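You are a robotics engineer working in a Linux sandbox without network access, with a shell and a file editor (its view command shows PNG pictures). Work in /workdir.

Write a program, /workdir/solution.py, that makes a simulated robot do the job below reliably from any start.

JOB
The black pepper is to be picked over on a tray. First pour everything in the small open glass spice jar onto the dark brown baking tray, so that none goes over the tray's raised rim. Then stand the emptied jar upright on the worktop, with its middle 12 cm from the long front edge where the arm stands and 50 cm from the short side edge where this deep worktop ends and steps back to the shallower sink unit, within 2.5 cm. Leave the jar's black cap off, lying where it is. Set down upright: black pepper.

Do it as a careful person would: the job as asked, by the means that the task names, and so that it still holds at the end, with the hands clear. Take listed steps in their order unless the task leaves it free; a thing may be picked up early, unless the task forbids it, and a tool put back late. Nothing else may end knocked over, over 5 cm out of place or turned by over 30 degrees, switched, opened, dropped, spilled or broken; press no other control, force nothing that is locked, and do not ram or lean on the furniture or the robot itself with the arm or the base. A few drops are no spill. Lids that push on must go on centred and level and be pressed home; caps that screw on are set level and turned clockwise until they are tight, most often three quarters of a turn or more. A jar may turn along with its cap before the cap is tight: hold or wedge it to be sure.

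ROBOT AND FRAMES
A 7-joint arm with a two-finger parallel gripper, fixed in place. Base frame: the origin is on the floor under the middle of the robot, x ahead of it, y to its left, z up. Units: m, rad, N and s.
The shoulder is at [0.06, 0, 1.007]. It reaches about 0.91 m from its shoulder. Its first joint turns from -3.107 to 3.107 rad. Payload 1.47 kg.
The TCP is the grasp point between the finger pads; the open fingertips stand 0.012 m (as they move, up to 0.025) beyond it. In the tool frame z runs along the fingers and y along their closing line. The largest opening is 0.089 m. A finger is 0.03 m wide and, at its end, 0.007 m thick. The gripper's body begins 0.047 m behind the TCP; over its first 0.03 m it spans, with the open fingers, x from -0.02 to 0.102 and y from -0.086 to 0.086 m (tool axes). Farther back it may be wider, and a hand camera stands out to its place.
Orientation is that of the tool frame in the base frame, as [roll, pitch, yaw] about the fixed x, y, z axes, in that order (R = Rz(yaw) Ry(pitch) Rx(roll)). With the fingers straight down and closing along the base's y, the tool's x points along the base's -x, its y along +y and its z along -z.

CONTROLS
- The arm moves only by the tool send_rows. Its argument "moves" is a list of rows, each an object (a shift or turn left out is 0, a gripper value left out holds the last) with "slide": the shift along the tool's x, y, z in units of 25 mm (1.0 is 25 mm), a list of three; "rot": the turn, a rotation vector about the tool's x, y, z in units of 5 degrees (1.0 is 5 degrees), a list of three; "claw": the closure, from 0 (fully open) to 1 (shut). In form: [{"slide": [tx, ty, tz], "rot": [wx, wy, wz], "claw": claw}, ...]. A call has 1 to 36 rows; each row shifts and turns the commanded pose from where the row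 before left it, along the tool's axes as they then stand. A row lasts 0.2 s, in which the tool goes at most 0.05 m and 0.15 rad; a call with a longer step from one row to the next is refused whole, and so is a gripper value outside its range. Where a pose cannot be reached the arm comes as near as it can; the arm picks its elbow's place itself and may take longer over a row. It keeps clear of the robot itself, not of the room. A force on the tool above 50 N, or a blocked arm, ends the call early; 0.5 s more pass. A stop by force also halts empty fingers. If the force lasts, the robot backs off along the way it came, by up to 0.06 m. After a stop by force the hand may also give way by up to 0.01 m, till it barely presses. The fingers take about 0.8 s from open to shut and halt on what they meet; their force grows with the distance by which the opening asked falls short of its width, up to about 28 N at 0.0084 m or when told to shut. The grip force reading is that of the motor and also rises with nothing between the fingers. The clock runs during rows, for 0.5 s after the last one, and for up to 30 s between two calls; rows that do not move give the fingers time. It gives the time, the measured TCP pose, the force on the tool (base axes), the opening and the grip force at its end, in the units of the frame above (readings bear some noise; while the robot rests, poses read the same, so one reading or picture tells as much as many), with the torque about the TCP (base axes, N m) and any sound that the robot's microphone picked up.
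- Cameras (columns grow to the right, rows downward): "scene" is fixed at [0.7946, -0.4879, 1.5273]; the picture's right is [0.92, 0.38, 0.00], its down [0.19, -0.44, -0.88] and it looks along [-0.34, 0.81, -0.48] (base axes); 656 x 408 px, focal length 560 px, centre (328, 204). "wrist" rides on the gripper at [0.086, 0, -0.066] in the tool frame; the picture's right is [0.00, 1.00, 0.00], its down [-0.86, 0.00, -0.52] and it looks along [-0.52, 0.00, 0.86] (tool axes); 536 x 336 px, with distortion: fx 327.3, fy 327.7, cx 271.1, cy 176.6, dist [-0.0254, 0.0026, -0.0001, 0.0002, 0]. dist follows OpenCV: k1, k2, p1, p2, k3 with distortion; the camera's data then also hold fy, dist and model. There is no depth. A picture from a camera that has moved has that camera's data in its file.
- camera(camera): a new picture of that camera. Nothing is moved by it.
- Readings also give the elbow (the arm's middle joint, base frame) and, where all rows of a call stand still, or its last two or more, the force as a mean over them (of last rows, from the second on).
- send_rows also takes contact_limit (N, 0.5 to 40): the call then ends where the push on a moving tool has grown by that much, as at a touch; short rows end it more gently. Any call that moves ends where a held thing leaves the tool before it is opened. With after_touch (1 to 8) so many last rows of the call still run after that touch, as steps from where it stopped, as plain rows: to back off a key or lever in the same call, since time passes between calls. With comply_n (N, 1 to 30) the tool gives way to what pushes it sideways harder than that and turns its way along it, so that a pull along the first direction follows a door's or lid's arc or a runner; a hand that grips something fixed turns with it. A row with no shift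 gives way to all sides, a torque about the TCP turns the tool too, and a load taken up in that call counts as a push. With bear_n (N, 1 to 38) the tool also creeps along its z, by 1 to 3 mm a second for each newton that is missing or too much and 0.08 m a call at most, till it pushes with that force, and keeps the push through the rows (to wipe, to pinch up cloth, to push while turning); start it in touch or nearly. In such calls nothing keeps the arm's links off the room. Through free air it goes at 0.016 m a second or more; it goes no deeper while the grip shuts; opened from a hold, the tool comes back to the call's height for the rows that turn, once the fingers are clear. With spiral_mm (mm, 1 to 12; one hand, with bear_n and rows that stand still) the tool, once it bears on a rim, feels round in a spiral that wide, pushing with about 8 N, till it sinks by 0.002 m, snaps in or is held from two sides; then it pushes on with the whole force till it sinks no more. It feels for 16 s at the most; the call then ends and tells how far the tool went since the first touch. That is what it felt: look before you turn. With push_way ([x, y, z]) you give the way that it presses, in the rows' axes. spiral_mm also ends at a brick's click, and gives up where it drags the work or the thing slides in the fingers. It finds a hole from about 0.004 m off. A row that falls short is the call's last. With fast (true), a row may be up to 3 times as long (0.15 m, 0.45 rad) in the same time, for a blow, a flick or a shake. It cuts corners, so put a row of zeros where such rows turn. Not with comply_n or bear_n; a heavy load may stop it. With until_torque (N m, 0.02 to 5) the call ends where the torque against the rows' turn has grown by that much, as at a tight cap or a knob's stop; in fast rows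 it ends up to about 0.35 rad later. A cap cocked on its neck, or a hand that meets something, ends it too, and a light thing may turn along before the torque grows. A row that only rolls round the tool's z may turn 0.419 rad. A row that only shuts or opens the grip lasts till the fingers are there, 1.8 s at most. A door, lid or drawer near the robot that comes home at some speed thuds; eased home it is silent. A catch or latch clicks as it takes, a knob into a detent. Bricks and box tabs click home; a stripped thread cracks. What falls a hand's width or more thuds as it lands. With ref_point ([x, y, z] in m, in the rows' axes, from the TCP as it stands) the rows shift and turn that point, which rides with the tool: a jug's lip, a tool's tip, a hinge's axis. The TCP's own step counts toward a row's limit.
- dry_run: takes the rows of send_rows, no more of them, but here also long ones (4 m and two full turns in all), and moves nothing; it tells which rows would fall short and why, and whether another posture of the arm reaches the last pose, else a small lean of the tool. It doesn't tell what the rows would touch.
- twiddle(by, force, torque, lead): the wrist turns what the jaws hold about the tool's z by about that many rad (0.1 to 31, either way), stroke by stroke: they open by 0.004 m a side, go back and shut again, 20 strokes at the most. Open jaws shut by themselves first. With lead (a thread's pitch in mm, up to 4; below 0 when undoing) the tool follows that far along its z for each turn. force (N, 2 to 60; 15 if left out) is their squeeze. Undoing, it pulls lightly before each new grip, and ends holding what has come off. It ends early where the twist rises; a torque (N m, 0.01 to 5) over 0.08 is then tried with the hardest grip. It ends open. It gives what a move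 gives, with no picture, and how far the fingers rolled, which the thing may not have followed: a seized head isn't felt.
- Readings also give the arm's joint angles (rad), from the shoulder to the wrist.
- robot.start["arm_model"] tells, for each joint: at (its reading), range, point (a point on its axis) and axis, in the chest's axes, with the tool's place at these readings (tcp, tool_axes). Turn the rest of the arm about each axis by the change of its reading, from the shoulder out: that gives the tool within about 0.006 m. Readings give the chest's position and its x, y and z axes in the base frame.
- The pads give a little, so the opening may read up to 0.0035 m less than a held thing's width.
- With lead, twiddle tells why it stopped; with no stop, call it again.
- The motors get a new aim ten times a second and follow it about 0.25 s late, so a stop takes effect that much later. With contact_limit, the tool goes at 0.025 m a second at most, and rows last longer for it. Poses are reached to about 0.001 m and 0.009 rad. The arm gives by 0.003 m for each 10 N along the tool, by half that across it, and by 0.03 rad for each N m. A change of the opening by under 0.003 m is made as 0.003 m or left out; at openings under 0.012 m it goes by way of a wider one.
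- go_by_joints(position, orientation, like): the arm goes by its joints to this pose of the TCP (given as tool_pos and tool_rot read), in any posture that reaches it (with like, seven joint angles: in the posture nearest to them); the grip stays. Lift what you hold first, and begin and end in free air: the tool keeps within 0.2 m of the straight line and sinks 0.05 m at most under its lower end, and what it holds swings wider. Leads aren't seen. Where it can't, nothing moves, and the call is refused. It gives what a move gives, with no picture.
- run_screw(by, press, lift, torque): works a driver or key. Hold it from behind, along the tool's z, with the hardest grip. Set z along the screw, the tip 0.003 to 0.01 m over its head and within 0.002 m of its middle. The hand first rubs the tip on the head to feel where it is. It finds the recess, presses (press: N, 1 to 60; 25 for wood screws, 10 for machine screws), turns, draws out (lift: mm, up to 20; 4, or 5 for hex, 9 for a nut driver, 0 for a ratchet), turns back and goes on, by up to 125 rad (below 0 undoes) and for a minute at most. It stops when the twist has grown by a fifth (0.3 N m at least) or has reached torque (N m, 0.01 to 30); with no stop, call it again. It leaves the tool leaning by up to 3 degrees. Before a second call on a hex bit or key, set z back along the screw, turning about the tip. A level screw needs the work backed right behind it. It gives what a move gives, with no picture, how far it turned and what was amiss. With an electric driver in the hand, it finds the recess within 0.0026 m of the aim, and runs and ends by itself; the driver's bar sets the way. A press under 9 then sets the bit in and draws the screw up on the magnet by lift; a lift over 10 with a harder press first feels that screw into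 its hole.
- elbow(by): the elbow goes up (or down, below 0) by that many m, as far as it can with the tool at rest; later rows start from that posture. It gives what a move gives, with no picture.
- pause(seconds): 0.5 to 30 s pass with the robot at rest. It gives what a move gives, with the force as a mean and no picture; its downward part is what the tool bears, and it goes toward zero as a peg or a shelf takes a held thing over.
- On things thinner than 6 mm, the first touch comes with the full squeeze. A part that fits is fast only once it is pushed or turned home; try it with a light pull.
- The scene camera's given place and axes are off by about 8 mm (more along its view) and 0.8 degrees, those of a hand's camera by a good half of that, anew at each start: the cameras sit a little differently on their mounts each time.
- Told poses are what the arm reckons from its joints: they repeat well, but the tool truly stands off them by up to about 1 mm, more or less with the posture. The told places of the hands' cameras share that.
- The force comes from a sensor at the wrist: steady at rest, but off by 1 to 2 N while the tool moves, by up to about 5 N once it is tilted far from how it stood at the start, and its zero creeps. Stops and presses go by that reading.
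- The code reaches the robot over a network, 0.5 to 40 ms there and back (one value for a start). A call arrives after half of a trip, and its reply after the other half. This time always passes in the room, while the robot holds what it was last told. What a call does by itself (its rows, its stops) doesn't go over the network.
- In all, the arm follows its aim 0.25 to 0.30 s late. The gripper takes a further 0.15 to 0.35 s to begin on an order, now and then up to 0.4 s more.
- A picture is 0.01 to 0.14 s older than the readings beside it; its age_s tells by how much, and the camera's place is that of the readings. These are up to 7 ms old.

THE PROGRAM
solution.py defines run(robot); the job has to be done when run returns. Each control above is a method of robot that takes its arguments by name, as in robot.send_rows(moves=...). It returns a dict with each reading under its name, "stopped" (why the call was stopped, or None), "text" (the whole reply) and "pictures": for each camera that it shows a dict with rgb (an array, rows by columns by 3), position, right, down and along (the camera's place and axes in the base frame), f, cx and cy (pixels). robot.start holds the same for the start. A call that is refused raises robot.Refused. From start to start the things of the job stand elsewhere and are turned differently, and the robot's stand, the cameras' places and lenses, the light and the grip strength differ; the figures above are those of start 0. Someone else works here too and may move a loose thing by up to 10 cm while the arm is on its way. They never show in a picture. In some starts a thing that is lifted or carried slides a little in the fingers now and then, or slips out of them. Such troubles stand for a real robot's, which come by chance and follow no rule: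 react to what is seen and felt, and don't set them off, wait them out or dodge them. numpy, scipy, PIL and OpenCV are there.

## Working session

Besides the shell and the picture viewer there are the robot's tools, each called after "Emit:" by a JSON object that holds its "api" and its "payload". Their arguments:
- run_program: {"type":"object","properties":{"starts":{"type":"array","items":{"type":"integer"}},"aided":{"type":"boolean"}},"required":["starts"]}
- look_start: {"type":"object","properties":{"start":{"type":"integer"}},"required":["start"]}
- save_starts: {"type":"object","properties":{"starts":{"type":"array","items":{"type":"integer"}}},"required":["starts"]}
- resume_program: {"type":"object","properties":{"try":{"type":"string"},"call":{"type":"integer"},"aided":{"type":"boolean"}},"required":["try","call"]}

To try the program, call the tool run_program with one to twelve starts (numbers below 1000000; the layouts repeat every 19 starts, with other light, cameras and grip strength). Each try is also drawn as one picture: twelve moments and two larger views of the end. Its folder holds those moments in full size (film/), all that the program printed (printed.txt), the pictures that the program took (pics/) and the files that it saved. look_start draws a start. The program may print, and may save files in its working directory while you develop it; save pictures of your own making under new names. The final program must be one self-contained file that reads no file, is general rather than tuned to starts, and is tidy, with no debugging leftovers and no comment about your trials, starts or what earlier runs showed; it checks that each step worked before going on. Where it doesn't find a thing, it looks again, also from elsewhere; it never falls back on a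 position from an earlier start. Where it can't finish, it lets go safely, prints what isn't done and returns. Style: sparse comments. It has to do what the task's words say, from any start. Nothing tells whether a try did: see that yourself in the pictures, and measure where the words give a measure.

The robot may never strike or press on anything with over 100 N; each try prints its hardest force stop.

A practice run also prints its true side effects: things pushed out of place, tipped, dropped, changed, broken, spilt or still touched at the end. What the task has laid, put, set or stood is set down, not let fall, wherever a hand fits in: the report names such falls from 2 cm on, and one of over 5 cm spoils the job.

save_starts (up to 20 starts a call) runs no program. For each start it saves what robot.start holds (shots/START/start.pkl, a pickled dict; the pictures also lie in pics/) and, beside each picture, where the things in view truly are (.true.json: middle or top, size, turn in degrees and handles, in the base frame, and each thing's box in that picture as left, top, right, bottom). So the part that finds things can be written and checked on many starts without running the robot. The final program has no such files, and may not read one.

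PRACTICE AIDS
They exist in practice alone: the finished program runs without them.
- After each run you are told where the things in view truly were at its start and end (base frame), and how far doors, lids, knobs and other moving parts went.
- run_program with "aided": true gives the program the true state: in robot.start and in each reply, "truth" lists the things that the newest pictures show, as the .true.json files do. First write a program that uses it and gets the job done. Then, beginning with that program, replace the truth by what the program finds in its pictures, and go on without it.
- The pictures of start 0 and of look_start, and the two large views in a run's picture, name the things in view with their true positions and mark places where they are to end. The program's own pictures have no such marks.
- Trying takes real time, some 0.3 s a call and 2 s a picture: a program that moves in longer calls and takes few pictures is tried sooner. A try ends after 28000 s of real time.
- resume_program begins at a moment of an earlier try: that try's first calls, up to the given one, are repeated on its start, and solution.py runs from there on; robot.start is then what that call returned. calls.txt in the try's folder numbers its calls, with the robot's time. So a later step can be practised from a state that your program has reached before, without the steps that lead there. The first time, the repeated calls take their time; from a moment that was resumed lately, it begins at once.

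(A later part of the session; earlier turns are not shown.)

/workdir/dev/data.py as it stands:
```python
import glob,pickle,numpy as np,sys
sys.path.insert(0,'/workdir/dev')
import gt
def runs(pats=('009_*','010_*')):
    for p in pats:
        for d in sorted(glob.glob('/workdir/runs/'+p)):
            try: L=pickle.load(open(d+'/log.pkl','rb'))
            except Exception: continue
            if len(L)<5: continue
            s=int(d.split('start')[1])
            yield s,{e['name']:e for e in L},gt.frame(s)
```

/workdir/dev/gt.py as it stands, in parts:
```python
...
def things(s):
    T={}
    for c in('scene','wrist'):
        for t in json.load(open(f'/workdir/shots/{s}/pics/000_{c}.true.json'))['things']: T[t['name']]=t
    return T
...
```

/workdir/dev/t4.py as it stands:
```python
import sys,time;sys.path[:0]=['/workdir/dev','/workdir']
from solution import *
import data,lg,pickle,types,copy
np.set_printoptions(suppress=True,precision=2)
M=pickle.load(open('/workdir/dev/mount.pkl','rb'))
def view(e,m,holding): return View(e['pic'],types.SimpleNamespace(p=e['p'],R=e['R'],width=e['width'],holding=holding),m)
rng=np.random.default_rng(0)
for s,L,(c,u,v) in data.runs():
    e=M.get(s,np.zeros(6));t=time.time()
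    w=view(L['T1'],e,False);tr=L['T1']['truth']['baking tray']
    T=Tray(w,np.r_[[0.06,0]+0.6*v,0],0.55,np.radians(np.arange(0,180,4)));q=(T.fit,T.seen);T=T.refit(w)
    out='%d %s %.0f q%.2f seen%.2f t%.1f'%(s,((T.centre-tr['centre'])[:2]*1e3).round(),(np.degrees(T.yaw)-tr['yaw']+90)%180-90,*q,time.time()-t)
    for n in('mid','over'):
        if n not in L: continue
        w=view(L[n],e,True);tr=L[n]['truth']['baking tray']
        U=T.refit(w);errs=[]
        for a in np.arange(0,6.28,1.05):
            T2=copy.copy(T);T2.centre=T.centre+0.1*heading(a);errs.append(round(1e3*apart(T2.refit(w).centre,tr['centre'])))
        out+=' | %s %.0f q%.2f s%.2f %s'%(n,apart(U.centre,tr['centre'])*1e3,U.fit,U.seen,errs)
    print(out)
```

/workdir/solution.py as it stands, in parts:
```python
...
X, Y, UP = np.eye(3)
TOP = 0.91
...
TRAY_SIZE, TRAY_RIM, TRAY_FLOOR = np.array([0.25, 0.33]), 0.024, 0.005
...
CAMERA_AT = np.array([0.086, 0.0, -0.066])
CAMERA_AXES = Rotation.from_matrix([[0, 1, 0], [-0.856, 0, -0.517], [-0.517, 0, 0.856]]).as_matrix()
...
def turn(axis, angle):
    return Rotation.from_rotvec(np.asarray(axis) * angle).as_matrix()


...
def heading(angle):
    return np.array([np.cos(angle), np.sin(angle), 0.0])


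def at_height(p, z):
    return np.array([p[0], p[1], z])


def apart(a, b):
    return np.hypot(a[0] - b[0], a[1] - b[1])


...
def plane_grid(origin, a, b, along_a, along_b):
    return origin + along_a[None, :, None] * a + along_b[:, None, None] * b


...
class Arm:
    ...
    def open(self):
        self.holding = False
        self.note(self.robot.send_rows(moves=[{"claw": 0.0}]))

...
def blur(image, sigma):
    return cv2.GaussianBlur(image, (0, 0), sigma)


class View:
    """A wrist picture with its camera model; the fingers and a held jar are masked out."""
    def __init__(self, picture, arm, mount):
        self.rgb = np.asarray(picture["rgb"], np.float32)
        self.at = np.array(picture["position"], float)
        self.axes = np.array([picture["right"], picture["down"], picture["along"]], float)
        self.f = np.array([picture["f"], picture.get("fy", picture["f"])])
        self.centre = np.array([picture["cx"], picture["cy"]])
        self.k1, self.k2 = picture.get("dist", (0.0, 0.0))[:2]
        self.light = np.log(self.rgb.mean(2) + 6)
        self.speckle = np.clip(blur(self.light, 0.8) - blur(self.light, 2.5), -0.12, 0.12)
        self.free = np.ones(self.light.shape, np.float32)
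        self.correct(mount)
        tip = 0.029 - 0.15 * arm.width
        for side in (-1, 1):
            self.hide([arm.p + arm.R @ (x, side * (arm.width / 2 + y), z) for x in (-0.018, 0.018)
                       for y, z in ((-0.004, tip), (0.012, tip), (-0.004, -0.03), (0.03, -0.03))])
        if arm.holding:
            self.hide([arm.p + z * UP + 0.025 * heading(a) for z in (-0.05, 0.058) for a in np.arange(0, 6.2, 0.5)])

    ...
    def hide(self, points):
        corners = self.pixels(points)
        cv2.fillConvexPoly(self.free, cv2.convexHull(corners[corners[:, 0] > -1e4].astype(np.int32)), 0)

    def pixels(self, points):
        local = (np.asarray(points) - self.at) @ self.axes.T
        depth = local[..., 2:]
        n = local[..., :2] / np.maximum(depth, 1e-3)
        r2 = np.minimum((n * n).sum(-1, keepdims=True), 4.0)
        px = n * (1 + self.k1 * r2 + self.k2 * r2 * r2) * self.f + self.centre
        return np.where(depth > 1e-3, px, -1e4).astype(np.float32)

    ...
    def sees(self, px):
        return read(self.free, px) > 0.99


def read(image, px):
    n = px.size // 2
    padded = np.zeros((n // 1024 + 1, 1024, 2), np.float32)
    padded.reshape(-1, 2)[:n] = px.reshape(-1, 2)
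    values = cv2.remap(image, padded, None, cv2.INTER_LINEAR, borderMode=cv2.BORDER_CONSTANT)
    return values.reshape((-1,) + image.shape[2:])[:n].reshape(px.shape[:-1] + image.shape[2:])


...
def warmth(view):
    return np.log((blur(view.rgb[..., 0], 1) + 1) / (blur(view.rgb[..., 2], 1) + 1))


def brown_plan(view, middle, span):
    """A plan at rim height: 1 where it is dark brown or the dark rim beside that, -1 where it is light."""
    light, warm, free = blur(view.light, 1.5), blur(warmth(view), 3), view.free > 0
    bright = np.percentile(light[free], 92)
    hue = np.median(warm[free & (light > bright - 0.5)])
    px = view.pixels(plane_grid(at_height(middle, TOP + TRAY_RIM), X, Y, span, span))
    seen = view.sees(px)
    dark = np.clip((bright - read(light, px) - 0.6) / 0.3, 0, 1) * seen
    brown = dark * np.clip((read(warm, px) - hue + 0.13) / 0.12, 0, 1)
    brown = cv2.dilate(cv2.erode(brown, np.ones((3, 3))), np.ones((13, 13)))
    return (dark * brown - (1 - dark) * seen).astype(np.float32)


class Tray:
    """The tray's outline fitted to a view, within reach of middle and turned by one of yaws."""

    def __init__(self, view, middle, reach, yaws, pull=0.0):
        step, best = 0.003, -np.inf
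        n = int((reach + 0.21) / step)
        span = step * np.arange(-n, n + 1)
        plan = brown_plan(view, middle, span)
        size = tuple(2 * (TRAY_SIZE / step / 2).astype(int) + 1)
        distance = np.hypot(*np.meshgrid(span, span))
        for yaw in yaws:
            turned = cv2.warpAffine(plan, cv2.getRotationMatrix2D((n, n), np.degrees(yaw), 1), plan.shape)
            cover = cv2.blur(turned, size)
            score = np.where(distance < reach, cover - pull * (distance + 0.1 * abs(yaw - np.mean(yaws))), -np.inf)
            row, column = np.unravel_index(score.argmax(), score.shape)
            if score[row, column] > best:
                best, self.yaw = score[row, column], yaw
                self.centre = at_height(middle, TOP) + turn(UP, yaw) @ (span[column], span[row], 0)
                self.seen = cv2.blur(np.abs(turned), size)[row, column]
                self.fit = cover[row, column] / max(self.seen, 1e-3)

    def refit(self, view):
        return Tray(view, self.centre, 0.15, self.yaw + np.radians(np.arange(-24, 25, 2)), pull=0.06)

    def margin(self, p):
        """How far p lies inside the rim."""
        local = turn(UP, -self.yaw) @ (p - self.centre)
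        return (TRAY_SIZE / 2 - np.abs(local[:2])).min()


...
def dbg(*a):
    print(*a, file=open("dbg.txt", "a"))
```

View /workdir/dev/a.png

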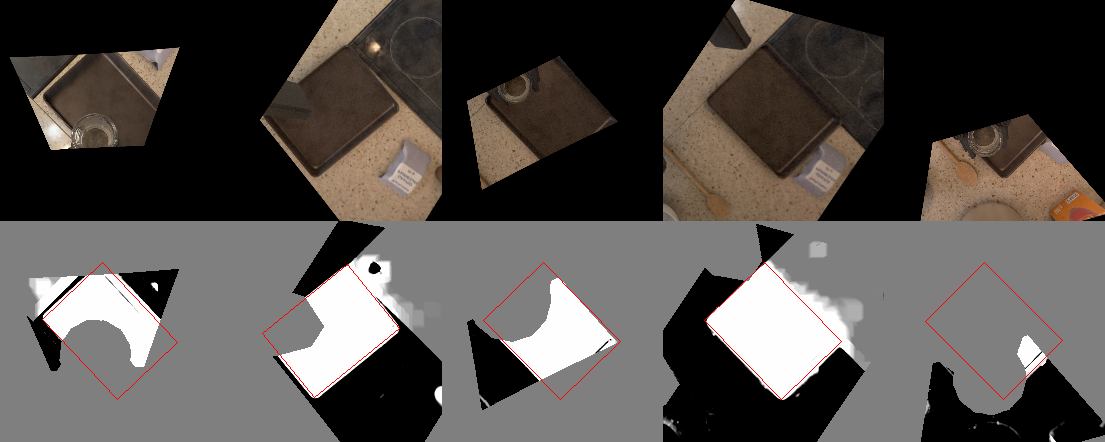

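```bash
cd /workdir && python3 - <<'EOF'
s=open('solution.py').read()
a=s.index('def brown_plan');b=s.index('class Tray')
s=s[:a]+'''def brown_plan(view, middle, span):
    """A plan at rim height: 1 where it is dark brown, 0 where it is dark grey or unseen, -2 where it is light."""
    light, warm, free = blur(view.light, 1), warmth(view), view.free > 0
    bright = np.percentile(light[free], 92)
    hue = np.median(warm[free & (light > bright - 0.5)])
    dark = np.clip((bright - light - 0.55) / 0.3, 0, 1).astype(np.float32)
    core = cv2.erode(dark, np.ones((5, 5)))
    brown = np.clip((blur(core * (warm - hue + 0.08), 3) / (blur(core, 3) + 0.01)) / 0.12, 0, 1)
    px = view.pixels(plane_grid(at_height(middle, TOP + TRAY_RIM), X, Y, span, span))
    return np.stack([read(dark * brown - 2 * (1 - dark), px), np.ones(px.shape[:2])], -1) * view.sees(px)[..., None]


'''+s[b:]
a=s.index('class Tray');b=s.index('    def margin')
s=s[:a]+'''class Tray:
    """The tray's outline fitted to views, within reach of middle and turned by one of yaws."""

    def __init__(self, views, middle, reach, yaws, pull=0.0):
        step, best = 0.003, -np.inf
        n = int((reach + 0.21) / step)
        span = step * np.arange(-n, n + 1)
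        plan = sum(brown_plan(view, middle, span) for view in views)
        plan /= np.maximum(plan[..., 1:], 1)
        size = tuple(2 * (TRAY_SIZE / step / 2).astype(int) + 1)
        distance = np.hypot(*np.meshgrid(span, span))
        for yaw in yaws:
            turned = cv2.warpAffine(plan, cv2.getRotationMatrix2D((n, n), np.degrees(yaw), 1), distance.shape)
            cover, seen = cv2.split(cv2.blur(turned, size))
            score = np.where(distance < reach, cover - pull * (distance + 0.1 * abs(yaw - np.mean(yaws))), -np.inf)
            row, column = np.unravel_index(score.argmax(), score.shape)
            if score[row, column] > best:
                best, self.yaw = score[row, column], yaw
                self.centre = at_height(middle, TOP) + turn(UP, yaw) @ (span[column], span[row], 0)
                self.seen = seen[row, column]
                self.fit = cover[row, column] / max(self.seen, 1e-3)

    def refit(self, views):
        return Tray(views, self.centre, 0.15, self.yaw + np.radians(np.arange(-24, 25, 2)), pull=0.15)

'''+s[b:]
s=s.replace("""self.hide([arm.p + z * UP + 0.025 * heading(a) for z in (-0.05, 0.058) for a in np.arange(0, 6.2, 0.5)])""",
"""self.hide([arm.p + z * UP + r * heading(a) for z, r in ((0.052, 0.019), (0.02, 0.023), (-0.05, 0.023))
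                       for a in np.arange(0, 6.2, 0.4)])""")
open('solution.py','w').write(s)
s=open('dev/t4.py').read()
s=s.replace('Tray(w,','Tray([w],').replace('refit(w)','refit([w])')
open('dev/t4.py','w').write(s)
EOF
python3 dev/t4.py
cat > dev/rl.py <<'EOF'
import sys,re,glob,json,types;sys.path[:0]=['/workdir/dev','/workdir']
from solution import *
def load(d):
    txt=open(glob.glob(d+'/**/dbg.txt',recursive=True)[0]).read()
    m=np.array(re.search(r'survey \[([^\]]*)\]',txt).group(1).split(),float)
    out={}
    for f in sorted(glob.glob(d+'/pics/*_wrist.json'))[1:]:
        pic=json.load(open(f));pic['rgb']=cv2.imread(f[:-4]+'png')[...,::-1]
        R=np.array([pic['right'],pic['down'],pic['along']]).T@CAMERA_AXES
        p=np.array(pic['position'])-R@CAMERA_AT
        out[int(f.split('/')[-1][:3])]=(pic,p,R)
    return m,out
def view(e,m,holding): return View(e[0],types.SimpleNamespace(p=e[1],R=e[2],width=0.042 if holding else 0.089,holding=holding),m)
EOF
cat > dev/t12.py <<'EOF'
from rl import *
import gt,copy
for d in sorted(glob.glob('/workdir/runs/012*')):
    s=int(d.split('start')[1]);m,P=load(d);tr=gt.things(s%19)['baking tray']
    w=view(list(P.values())[8],m,False)
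    T=Tray([w],np.array(tr['centre'])+0.1,0.55,np.radians(np.arange(0,180,4))).refit([w]);out='%d %.0f q%.2f s%.2f'%(s,1e3*apart(T.centre,tr['centre']),T.fit,T.seen)
    k=0
    for n,e in P.items():
        if abs(e[1][2]-1.021)<0.002 and apart(e[1],tr['centre'])<0.3 and k<2:
            w=view(e,m,True);U=T.refit([w]);errs=[];k+=1
            for a in np.arange(0,6.28,1.05):
                T2=copy.copy(T);T2.centre=T.centre+0.1*heading(a);errs.append(round(1e3*apart(T2.refit([w]).centre,tr['centre'])))
            out+=' | %.0f q%.2f s%.2f %s'%(1e3*apart(U.centre,tr['centre']),U.fit,U.seen,errs)
    print(out)
EOF
cd dev && python3 t12.py
```

```text
39 [ 6. -4.] 0 q0.93 seen1.00 t0.2 | mid 7 q0.87 s0.63 [6, 8, 7, 7, 7, 8] | over 5 q0.53 s0.07 [106, 10, 9, 7, 9, 8]
41 [-1. -1.] 0 q0.98 seen1.00 t0.2 | mid 3 q0.97 s0.67 [3, 5, 3, 3, 3, 3] | over 5 q0.92 s0.16 [3, 5, 3, 3, 3, 3]
42 [-0.  1.] -1 q0.96 seen0.93 t0.2 | mid 1 q0.91 s0.67 [1, 1, 1, 1, 1, 2] | over 6 q0.80 s0.21 [3, 4, 6, 5, 5, 4]
43 [0. 1.] 1 q0.96 seen0.98 t0.2 | mid 11 q0.96 s0.66 [11, 10, 11, 11, 13, 11] | over 8 q0.53 s0.16 [8, 8, 8, 9, 10, 9]
44 [-2. -2.] 1 q0.95 seen0.95 t0.2 | mid 2 q0.88 s0.66 [4, 2, 3, 4, 3, 2] | over 2 q0.82 s0.16 [2, 3, 6, 1, 3, 2]
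45 [-8.  4.] 1 q0.87 seen0.85 t0.2 | mid 8 q0.87 s0.62 [8, 7, 8, 9, 9, 6] | over 6 q0.80 s0.14 [7, 8, 11, 10, 7, 7]
46 [-3.  5.] 0 q0.95 seen0.99 t0.2 | mid 7 q0.76 s0.64 [6, 7, 5, 6, 6, 7] | over 26 q0.93 s0.05 [98, 26, 29, 29, 35, 95]
47 [-2.  4.] -1 q0.94 seen0.79 t0.2 | mid 14 q0.89 s0.09 [15, 15, 16, 16, 16, 17] | over 6 q0.95 s0.42 [7, 7, 5, 66, 75, 31]
48 [1. 6.] 1 q0.99 seen0.94 t0.2 | mid 7 q0.97 s0.60 [7, 7, 7, 10, 8, 9] | over 8 q0.81 s0.19 [10, 9, 9, 10, 9, 9]
49 [-1. -1.] 1 q0.99 seen0.99 t0.2 | mid 4 q0.95 s0.64 [4, 5, 5, 5, 4, 6] | over 8 q0.96 s0.21 [7, 6, 8, 7, 7, 8]
50 [-3.  4.] 1 q0.95 seen1.00 t0.2 | mid 5 q0.89 s0.67 [4, 4, 3, 4, 5, 5] | over 5 q0.84 s0.22 [3, 7, 8, 8, 7, 7]
51 [4. 7.] 1 q0.94 seen1.00 t0.2 | mid 6 q0.83 s0.76 [6, 8, 6, 6, 6, 6] | over 21 q0.80 s0.14 [102, 88, 22, 21, 21, 79]
52 [1. 2.] 1 q0.98 seen0.91 t0.2 | mid 7 q0.88 s0.60 [7, 6, 6, 7, 6, 6] | over 6 q0.76 s0.13 [8, 7, 8, 7, 7, 7]
53 [-1.  1.] 0 q0.95 seen1.00 t0.2 | mid 3 q0.87 s0.65 [3, 3, 3, 2, 2, 4] | over 3 q0.57 s0.09 [3, 3, 3, 2, 4, 4]
54 [-4.  2.] 1 q0.96 seen1.00 t0.2 | mid 5 q0.89 s0.76 [3, 4, 3, 4, 3, 5] | over 7 q0.86 s0.27 [3, 5, 6, 4, 3, 6]
55 [-1.  6.] 0 q0.97 seen1.00 t0.2 | mid 6 q0.94 s0.62 [29, 38, 17, 34, 33, 32] | over 6 q0.89 s0.28 [7, 7, 7, 9, 5, 7]
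56 [2. 4.] 0 q0.99 seen1.00 t0.2 | mid 9 q0.87 s0.67 [8, 9, 8, 8, 5, 6] | over 5 q0.71 s0.10 [8, 5, 5, 6, 5, 6]
57 [-1.  2.] 1 q0.98 seen1.00 t0.2 | mid 6 q0.84 s0.59 [6, 3, 6, 5, 5, 6] | over 4 q0.71 s0.12 [6, 5, 4, 3, 4, 9]
60 5 q0.96 s0.96 | 5 q0.88 s0.76 [4, 6, 6, 5, 3, 4] | 6 q0.65 s0.12 [11, 13, 13, 21, 4, 5]
61 4 q0.91 s0.95 | 4 q0.86 s0.81 [3, 3, 4, 3, 4, 5] | 4 q0.90 s0.81 [3, 5, 4, 3, 4, 5]
62 4 q0.96 s1.00 | 6 q0.94 s0.81 [7, 4, 6, 5, 6, 4] | 4 q0.42 s0.14 [17, 17, 16, 6, 7, 6]
63 1 q0.98 s1.00 | 4 q0.85 s0.77 [5, 4, 6, 5, 4, 4] | 4 q0.61 s0.14 [3, 4, 4, 31, 28, 4]
64 1 q0.94 s0.99 | 7 q0.85 s0.76 [7, 2, 6, 7, 2, 4] | 7 q0.84 s0.76 [2, 2, 6, 7, 5, 5]
65 4 q0.99 s0.91 | 1 q0.97 s0.72 [1, 3, 1, 3, 3, 3] | 5 q0.81 s0.15 [5, 6, 6, 5, 7, 7]
66 1 q0.98 s0.85 | 2 q0.95 s0.82 [3, 1, 3, 3, 3, 4] | 2 q0.83 s0.11 [4, 2, 3, 2, 3, 5]
67 1 q0.99 s1.00 | 3 q0.93 s0.77 [3, 3, 3, 3, 3, 2] | 7 q0.68 s0.15 [6, 7, 11, 6, 5, 5]
68 5 q0.98 s1.00 | 6 q0.94 s0.81 [6, 6, 3, 6, 3, 5] | 5 q0.77 s0.14 [12, 14, 9, 11, 11, 9]
69 3 q0.97 s0.98 | 5 q0.98 s0.66 [3, 4, 5, 3, 4, 4] | 5 q0.96 s0.66 [4, 4, 5, 5, 5, 5]
70 13 q0.75 s0.85 | 16 q0.72 s0.90 [18, 18, 19, 17, 17, 17] | 2 q0.80 s0.13 [94, 2, 2, 3, 3, 2]
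71 2 q0.94 s0.97 | 2 q0.89 s0.81 [3, 3, 3, 4, 4, 5] | 6 q0.69 s0.16 [9, 6, 6, 7, 8, 8]
```

```bash
cd /workdir && wc -l solution.py && sed -n 1,420p solution.py
```

```text
756 solution.py
"""Pour the pepper jar out on the baking tray, then stand it at the measured spot on the worktop."""
from itertools import combinations

import cv2
import numpy as np
from scipy.spatial.transform import Rotation

X, Y, UP = np.eye(3)

TOP = 0.91
FROM_FRONT, FROM_SIDE = 0.12, 0.50
TRAY_SIZE, TRAY_RIM, TRAY_FLOOR = np.array([0.25, 0.33]), 0.024, 0.005
JAR_RADIUS, JAR_HEIGHT, NECK_RADIUS, FILL_HEIGHT = 0.0208, 0.099, 0.0158, 0.07
BODY_WIDTHS = (0.039, 0.046)

GRIP_HEIGHT = 0.049
GRIP_DIP = np.radians(27)
LIFT = 0.062  # clears the tray's rim even if the jar slides down to its shoulder
JAR_FOUND = 0.42

CAMERA_AT = np.array([0.086, 0.0, -0.066])
CAMERA_AXES = Rotation.from_matrix([[0, 1, 0], [-0.856, 0, -0.517], [-0.517, 0, 0.856]]).as_matrix()
MAST_AZIMUTH = np.radians(100)  # farther left, a raised wrist meets the robot's own mast
HAND_CORNERS = np.array([(x, y, z) for x, half, zs in [
    (0.112, 0.017, (-0.05, -0.09)), (-0.06, 0.022, (-0.07, -0.12)),
    (0.012, 0.078, (-0.03, -0.075)), (-0.012, 0.078, (-0.03, -0.075)),
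    (0.015, 0.035, (0.025,)), (-0.015, 0.035, (0.025,)),
    (0.045, 0.045, (-0.15, -0.25)), (-0.045, 0.045, (-0.15, -0.25))] for y in (-half, half) for z in zs])


class Stuck(Exception):
    """The job cannot go on."""


class Blocked(Exception):
    """A move was stopped or fell short."""


class Slipped(Exception):
    """The jar is no longer held by its body."""


# Geometry

def turn(axis, angle):
    return Rotation.from_rotvec(np.asarray(axis) * angle).as_matrix()


def rotvec(R):
    return Rotation.from_matrix(R).as_rotvec()


def unit(a):
    return a / np.linalg.norm(a)


def heading(angle):
    return np.array([np.cos(angle), np.sin(angle), 0.0])


def at_height(p, z):
    return np.array([p[0], p[1], z])


def apart(a, b):
    return np.hypot(a[0] - b[0], a[1] - b[1])


def hand_axes(azimuth, dip):
    """Tool axes with the fingers toward azimuth, dip below level, and the camera on top."""
    z = np.cos(dip) * heading(azimuth) - np.sin(dip) * UP
    x = np.sin(dip) * heading(azimuth) + np.cos(dip) * UP
    return np.column_stack([x, np.cross(z, x), z])


def plane_grid(origin, a, b, along_a, along_b):
    return origin + along_a[None, :, None] * a + along_b[:, None, None] * b


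# Arm

class Chain:
    def __init__(self, start):
        model = start["arm_model"]
        origin, chest = np.array(start["chest position"]), np.array(start["chest axes"]).T
        self.at = np.array(model["at"])
        self.low, self.high = np.array(model["range"]).T
        self.points = np.array(model["point"]) @ chest.T + origin
        self.axes = np.array([unit(chest @ axis) for axis in model["axis"]])
        self.tcp = chest @ np.array(model["tcp"]) + origin
        self.R = Rotation.from_matrix(chest @ np.array(model["tool_axes"]).T).as_matrix()

    def forward(self, q):
        R, t = np.eye(3), np.zeros(3)
        points, axes = np.zeros((7, 3)), np.zeros((7, 3))
        for i in range(7):
            points[i], axes[i] = R @ self.points[i] + t, R @ self.axes[i]
            R = R @ turn(self.axes[i], q[i] - self.at[i])
            t = points[i] - R @ self.points[i]
        return R @ self.tcp + t, R @ self.R, points, axes

    def solve(self, p, R, q):
        """Joint angles near q that come closest to the pose."""
        q = np.array(q, float)
        for _ in range(60):
            P, A, points, axes = self.forward(q)
            error = np.r_[p - P, 0.3 * rotvec(R @ A.T)]
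            if np.linalg.norm(error) < 5e-4:
                break
            J = np.vstack([np.cross(axes, P - points).T, 0.3 * axes.T])
            dq = J.T @ np.linalg.solve(J @ J.T + 1e-4 * np.eye(6), error)
            q = np.clip(q + dq * min(1.0, 0.4 / np.abs(dq).max()), self.low + 0.03, self.high - 0.03)
        return q


class Arm:
    def __init__(self, robot):
        self.robot = robot
        self.chain = Chain(robot.start)
        self.shoulder = at_height(self.chain.points[1], TOP)
        self.holding = False
        self.note(robot.start)

    def note(self, reply):
        self.p = np.array(reply["tool_pos"])
        self.R = Rotation.from_euler("xyz", reply["tool_rot"]).as_matrix()
        self.q = np.array(reply["joint angles"])
        self.width = reply["width"]
        stopped = reply.get("stopped")
        if self.holding and (self.width < BODY_WIDTHS[0] or "left the tool" in (stopped or "")):
            raise Slipped(stopped)
        return stopped

    def azimuth(self, p):
        return np.arctan2(p[1] - self.shoulder[1], p[0] - self.shoulder[0])

    def rows(self, poses):
        p, R, rows = self.p, self.R, []
        for P, A in poses:
            rows.append({"slide": (R.T @ (P - p) / 0.025).tolist(), "rot": (np.degrees(rotvec(R.T @ A)) / 5).tolist()})
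            p, R = P, A
        return rows

    def line(self, p, R, step, swing=0.1):
        spin = rotvec(R @ self.R.T)
        n = int(max(np.linalg.norm(p - self.p) / step, np.linalg.norm(spin) / swing)) + 1
        return [(self.p + (p - self.p) * k / n, turn(spin, k / n) @ self.R) for k in range(1, n + 1)]

    def follow(self, poses, **options):
        for i in range(0, len(poses), 36):
            part = poses[i:i + 36]
            stopped = self.note(self.robot.send_rows(moves=self.rows(part), **options))
            p, R = part[-1]
            if stopped or np.linalg.norm(p - self.p) > 0.008 or np.linalg.norm(rotvec(R @ self.R.T)) > 0.06:
                raise Blocked(stopped or "the arm fell short")

    def move(self, p, R=None, step=0.03, **options):
        self.follow(self.line(p, self.R if R is None else R, step), **options)

    def touch_down(self, z):
        """Sink toward height z until something bears the load; tell whether it did."""
        rows = self.rows(self.line(at_height(self.p, z), self.R, 0.004))
        return bool(self.note(self.robot.send_rows(moves=rows[:36], contact_limit=3)))

    def go(self, p, R, posture):
        """Reach the pose in about this posture, in several legs if it can't be done in one."""
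        goal = self.chain.solve(p, R, posture)
        for legs in (1, 2, 4):
            try:
                for left in range(legs, 0, -1):
                    q = self.q + (goal - self.q) / left
                    P, A = self.p + (p - self.p) / left, self.chain.forward(q)[1] if left > 1 else R
                    stopped = self.note(self.robot.go_by_joints(
                        position=P.tolist(), orientation=Rotation.from_matrix(A).as_euler("xyz").tolist(),
                        like=self.chain.solve(P, A, q).tolist()))
                    if stopped:
                        raise Blocked(stopped)
                return
            except self.robot.Refused:
                continue
        self.move(p, R)

    def shut(self):
        self.note(self.robot.send_rows(moves=[{"claw": 1.0}]))
        self.holding = BODY_WIDTHS[0] < self.width < BODY_WIDTHS[1]

    def open(self):
        self.holding = False
        self.note(self.robot.send_rows(moves=[{"claw": 0.0}]))

    def wait(self, seconds):
        self.note(self.robot.pause(seconds=seconds))


# Pictures

def blur(image, sigma):
    return cv2.GaussianBlur(image, (0, 0), sigma)


class View:
    """A wrist picture with its camera model; the fingers and a held jar are masked out."""

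    def __init__(self, picture, arm, mount):
        self.rgb = np.asarray(picture["rgb"], np.float32)
        self.at = np.array(picture["position"], float)
        self.axes = np.array([picture["right"], picture["down"], picture["along"]], float)
        self.f = np.array([picture["f"], picture.get("fy", picture["f"])])
        self.centre = np.array([picture["cx"], picture["cy"]])
        self.k1, self.k2 = picture.get("dist", (0.0, 0.0))[:2]
        self.light = np.log(self.rgb.mean(2) + 6)
        self.speckle = np.clip(blur(self.light, 0.8) - blur(self.light, 2.5), -0.12, 0.12)
        self.free = np.ones(self.light.shape, np.float32)
        self.correct(mount)
        tip = 0.029 - 0.15 * arm.width
        for side in (-1, 1):
            self.hide([arm.p + arm.R @ (x, side * (arm.width / 2 + y), z) for x in (-0.018, 0.018)
                       for y, z in ((-0.004, tip), (0.012, tip), (-0.004, -0.03), (0.03, -0.03))])
        if arm.holding:
            self.hide([arm.p + z * UP + r * heading(a) for z, r in ((0.052, 0.019), (0.02, 0.023), (-0.05, 0.023))
                       for a in np.arange(0, 6.2, 0.4)])

    def correct(self, mount):
        self.at = self.at + mount[:3] @ self.axes
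        self.axes = self.axes @ turn(mount[3:] @ self.axes, 1).T

    def hide(self, points):
        corners = self.pixels(points)
        cv2.fillConvexPoly(self.free, cv2.convexHull(corners[corners[:, 0] > -1e4].astype(np.int32)), 0)

    def pixels(self, points):
        local = (np.asarray(points) - self.at) @ self.axes.T
        depth = local[..., 2:]
        n = local[..., :2] / np.maximum(depth, 1e-3)
        r2 = np.minimum((n * n).sum(-1, keepdims=True), 4.0)
        px = n * (1 + self.k1 * r2 + self.k2 * r2 * r2) * self.f + self.centre
        return np.where(depth > 1e-3, px, -1e4).astype(np.float32)

    def drift(self, point):
        """How a point found on a level plane moves with a shift and a turn of the camera."""
        ray = point - self.at
        flatten = (np.eye(3) - np.outer(ray, UP) / ray[2])[:2]
        return flatten @ np.vstack([self.axes, np.cross(self.axes, ray)]).T

    def sees(self, px):
        return read(self.free, px) > 0.99


def read(image, px):
    n = px.size // 2
    padded = np.zeros((n // 1024 + 1, 1024, 2), np.float32)
    padded.reshape(-1, 2)[:n] = px.reshape(-1, 2)
    values = cv2.remap(image, padded, None, cv2.INTER_LINEAR, borderMode=cv2.BORDER_CONSTANT)
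    return values.reshape((-1,) + image.shape[2:])[:n].reshape(px.shape[:-1] + image.shape[2:])


def patch_shift(patch, surround):
    """Where the patch lies in its surround, in cells from the middle, or None."""
    match = cv2.matchTemplate(surround, patch, cv2.TM_CCOEFF_NORMED)
    y, x = np.unravel_index(match.argmax(), match.shape)
    if match[y, x] < 0.5 or min(x, y) == 0 or max(x, y) == len(match) - 1:
        return None
    before, after = match[[y, y - 1], [x - 1, x]], match[[y, y + 1], [x + 1, x]]
    bend = 2 * match[y, x] - before - after
    if bend.min() < 0.04:
        return None
    return np.array([x, y]) - len(match) // 2 + (after - before) / (2 * bend)


def mount_error(views, middle):
    """The camera's shift and turn on its mount that make the worktop's speckles coincide in all views."""
    step, half, wide = 0.0015, 24, 36
    span = np.arange(-0.6, 0.6, step)
    grid = plane_grid(middle, X, Y, span, span)
    textures, whole = [], []
    for view in views:
        px = view.pixels(grid)
        textures.append(read(view.speckle, px))
        whole.append(cv2.erode(view.sees(px).astype(np.uint8), np.ones((2 * wide, 2 * wide))))
    drifts, shifts = [], []
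    cells = range(wide, len(span) - wide, 2 * half)
    for r in cells:
        for c in cells:
            for i, j in combinations([k for k in range(len(views)) if whole[k][r, c]], 2):
                shift = patch_shift(textures[i][r - half:r + half, c - half:c + half],
                                    textures[j][r - wide:r + wide, c - wide:c + wide])
                if shift is not None:
                    drifts.append(views[i].drift(grid[r, c]) - views[j].drift(grid[r, c]))
                    shifts.append(step * shift)
    error = np.zeros(6)
    if len(shifts) > 20:
        A, b = np.vstack(drifts), np.concatenate(shifts)
        prior, weight = np.diag([1.0] * 3 + [0.25] * 3), np.ones(len(b))
        for _ in range(8):
            error = np.linalg.solve((A.T * weight) @ A + prior, (A.T * weight) @ b)
            weight = 1 / (1 + ((A @ error - b) / 0.0015) ** 2)
    return error


# Worktop

def stone_points(pair):
    """Rows of x, y and how surely (0 to 1) both views show the same speckled stone there, at worktop height."""
    along = pair[0].axes[2]
    span = np.arange(-0.45, 0.45, 0.002)
    grid = plane_grid(pair[0].at + along * (TOP - pair[0].at[2]) / along[2], X, Y, span, span)
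    seen, gradients = True, []
    for view in pair:
        px = view.pixels(grid)
        seen = seen & view.sees(px) & (read(blur(view.rgb.min(2), 2), px) < 235)
        gradients.append(np.gradient(read(view.speckle, px)))
    (ay, ax), (by, bx) = gradients
    xx, yy, xy, energy = [blur(seen * product, 3) for product in (
        ax * bx, ay * by, (ax * by + ay * bx) / 2, (ax * ax + ay * ay + bx * bx + by * by) / 4)]
    weakest = (xx + yy) / 2 - np.hypot((xx - yy) / 2, xy)
    return np.column_stack([grid[seen][:, :2], np.clip(weakest / (energy + 4e-6), 0, 1)[seen]])[::3]


def stone_border(points, angles, low, high):
    """The line with stone just beyond it and none before it, as its normal's angle and its offset, or None."""
    band = 50
    offsets = np.arange(low - 0.001 * band, high + 0.001 * band, 0.001)
    evidence, stone = np.clip(points[:, 2] - 0.25, -0.2, 0.2), points[:, 2] > 0.45
    line, best = None, 100
    for angle in angles:
        index = np.searchsorted(offsets, points[:, :2] @ heading(angle)[:2])
        gain, stray = [np.cumsum(np.bincount(index, w, len(offsets) + 1))[:-1] for w in (evidence, stone)]
        beyond, before = gain[2 * band:] - gain[band:-band], gain[:-2 * band] - gain[band:-band]
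        score = np.where(np.minimum(beyond, before) > 10, beyond + before - 0.2 * stray[:-2 * band], 0)
        if score.max() > best:
            line, best = (angle, offsets[band + score.argmax()]), score.max()
    return line


def edge_offset(views, origin, along, inward, start, end):
    """How far inward of the given line the pictures show the worktop's edge."""
    across = np.arange(-0.026, 0.0101, 0.0005)
    grid = plane_grid(origin, along, inward, np.arange(start, end, 0.002), across)
    total = 1e-3 * -np.abs(across + 0.008)
    for view in views:
        if (view.at - origin) @ inward > -0.02:
            px = view.pixels(grid)
            for image in (view.light, 2 * warmth(view)):
                slope = np.clip(np.gradient(read(blur(image, 0.7), px), axis=0), -0.03, 0.03)
                total += np.abs(cv2.blur(slope * view.sees(px).all(0), (25, 1))).sum(1)
    return across[blur(total, 2).argmax()]


# Tray

def warmth(view):
    return np.log((blur(view.rgb[..., 0], 1) + 1) / (blur(view.rgb[..., 2], 1) + 1))


def brown_plan(view, middle, span):
    """A plan at rim height: 1 where it is dark brown, 0 where it is dark grey or unseen, -2 where it is light."""
    light, warm, free = blur(view.light, 1), warmth(view), view.free > 0
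    bright = np.percentile(light[free], 92)
    hue = np.median(warm[free & (light > bright - 0.5)])
    dark = np.clip((bright - light - 0.55) / 0.3, 0, 1).astype(np.float32)
    core = cv2.erode(dark, np.ones((5, 5)))
    brown = np.clip((blur(core * (warm - hue + 0.08), 3) / (blur(core, 3) + 0.01)) / 0.12, 0, 1)
    px = view.pixels(plane_grid(at_height(middle, TOP + TRAY_RIM), X, Y, span, span))
    return np.stack([read(dark * brown - 2 * (1 - dark), px), np.ones(px.shape[:2])], -1) * view.sees(px)[..., None]


class Tray:
    """The tray's outline fitted to views, within reach of middle and turned by one of yaws."""

    def __init__(self, views, middle, reach, yaws, pull=0.0):
        step, best = 0.003, -np.inf
        n = int((reach + 0.21) / step)
        span = step * np.arange(-n, n + 1)
        plan = sum(brown_plan(view, middle, span) for view in views)
        plan /= np.maximum(plan[..., 1:], 1)
        size = tuple(2 * (TRAY_SIZE / step / 2).astype(int) + 1)
        distance = np.hypot(*np.meshgrid(span, span))
        for yaw in yaws:
            turned = cv2.warpAffine(plan, cv2.getRotationMatrix2D((n, n), np.degrees(yaw), 1), distance.shape)
            cover, seen = cv2.split(cv2.blur(turned, size))
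            score = np.where(distance < reach, cover - pull * (distance + 0.1 * abs(yaw - np.mean(yaws))), -np.inf)
            row, column = np.unravel_index(score.argmax(), score.shape)
            if score[row, column] > best:
                best, self.yaw = score[row, column], yaw
                self.centre = at_height(middle, TOP) + turn(UP, yaw) @ (span[column], span[row], 0)
                self.seen = seen[row, column]
                self.fit = cover[row, column] / max(self.seen, 1e-3)

    def refit(self, views):
        return Tray(views, self.centre, 0.15, self.yaw + np.radians(np.arange(-24, 25, 2)), pull=0.15)

    def margin(self, p):
        """How far p lies inside the rim."""
        local = turn(UP, -self.yaw) @ (p - self.centre)
        return (TRAY_SIZE / 2 - np.abs(local[:2])).min()


def graininess(view, spot):
    span = np.arange(-0.04, 0.04, 0.001)
    px = view.pixels(plane_grid(at_height(spot, TOP + TRAY_FLOOR), X, Y, span, span))
    detail = np.abs(read(blur(view.light, 1.3) - blur(view.light, 3.5), px))
    return np.percentile(detail * view.sees(px), 95)


# Jar

def edge_directions(view, sigma):
    """Edge directions as doubled-angle vectors, of about unit length along clean edges."""
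    gy, gx = np.gradient(blur(view.light, 0.7))
    norm = gx * gx + gy * gy + 0.015 ** 2
    return blur(np.dstack([gy * gy - gx * gx, -2 * gx * gy]) / norm[..., None], sigma) * view.free[..., None]


def jar_outline(eye, feet, axis):
    """Points, tangents and weights along the rim, the fill's far edge, the foot and the sides, seen from eye."""
    out = eye - feet
    out -= (out * axis).sum(-1, keepdims=True) * axis
    distance = np.linalg.norm(out, axis=-1, keepdims=True) + 1e-6
    near = (out / distance)[:, None]
    side = np.cross(axis, near)
```

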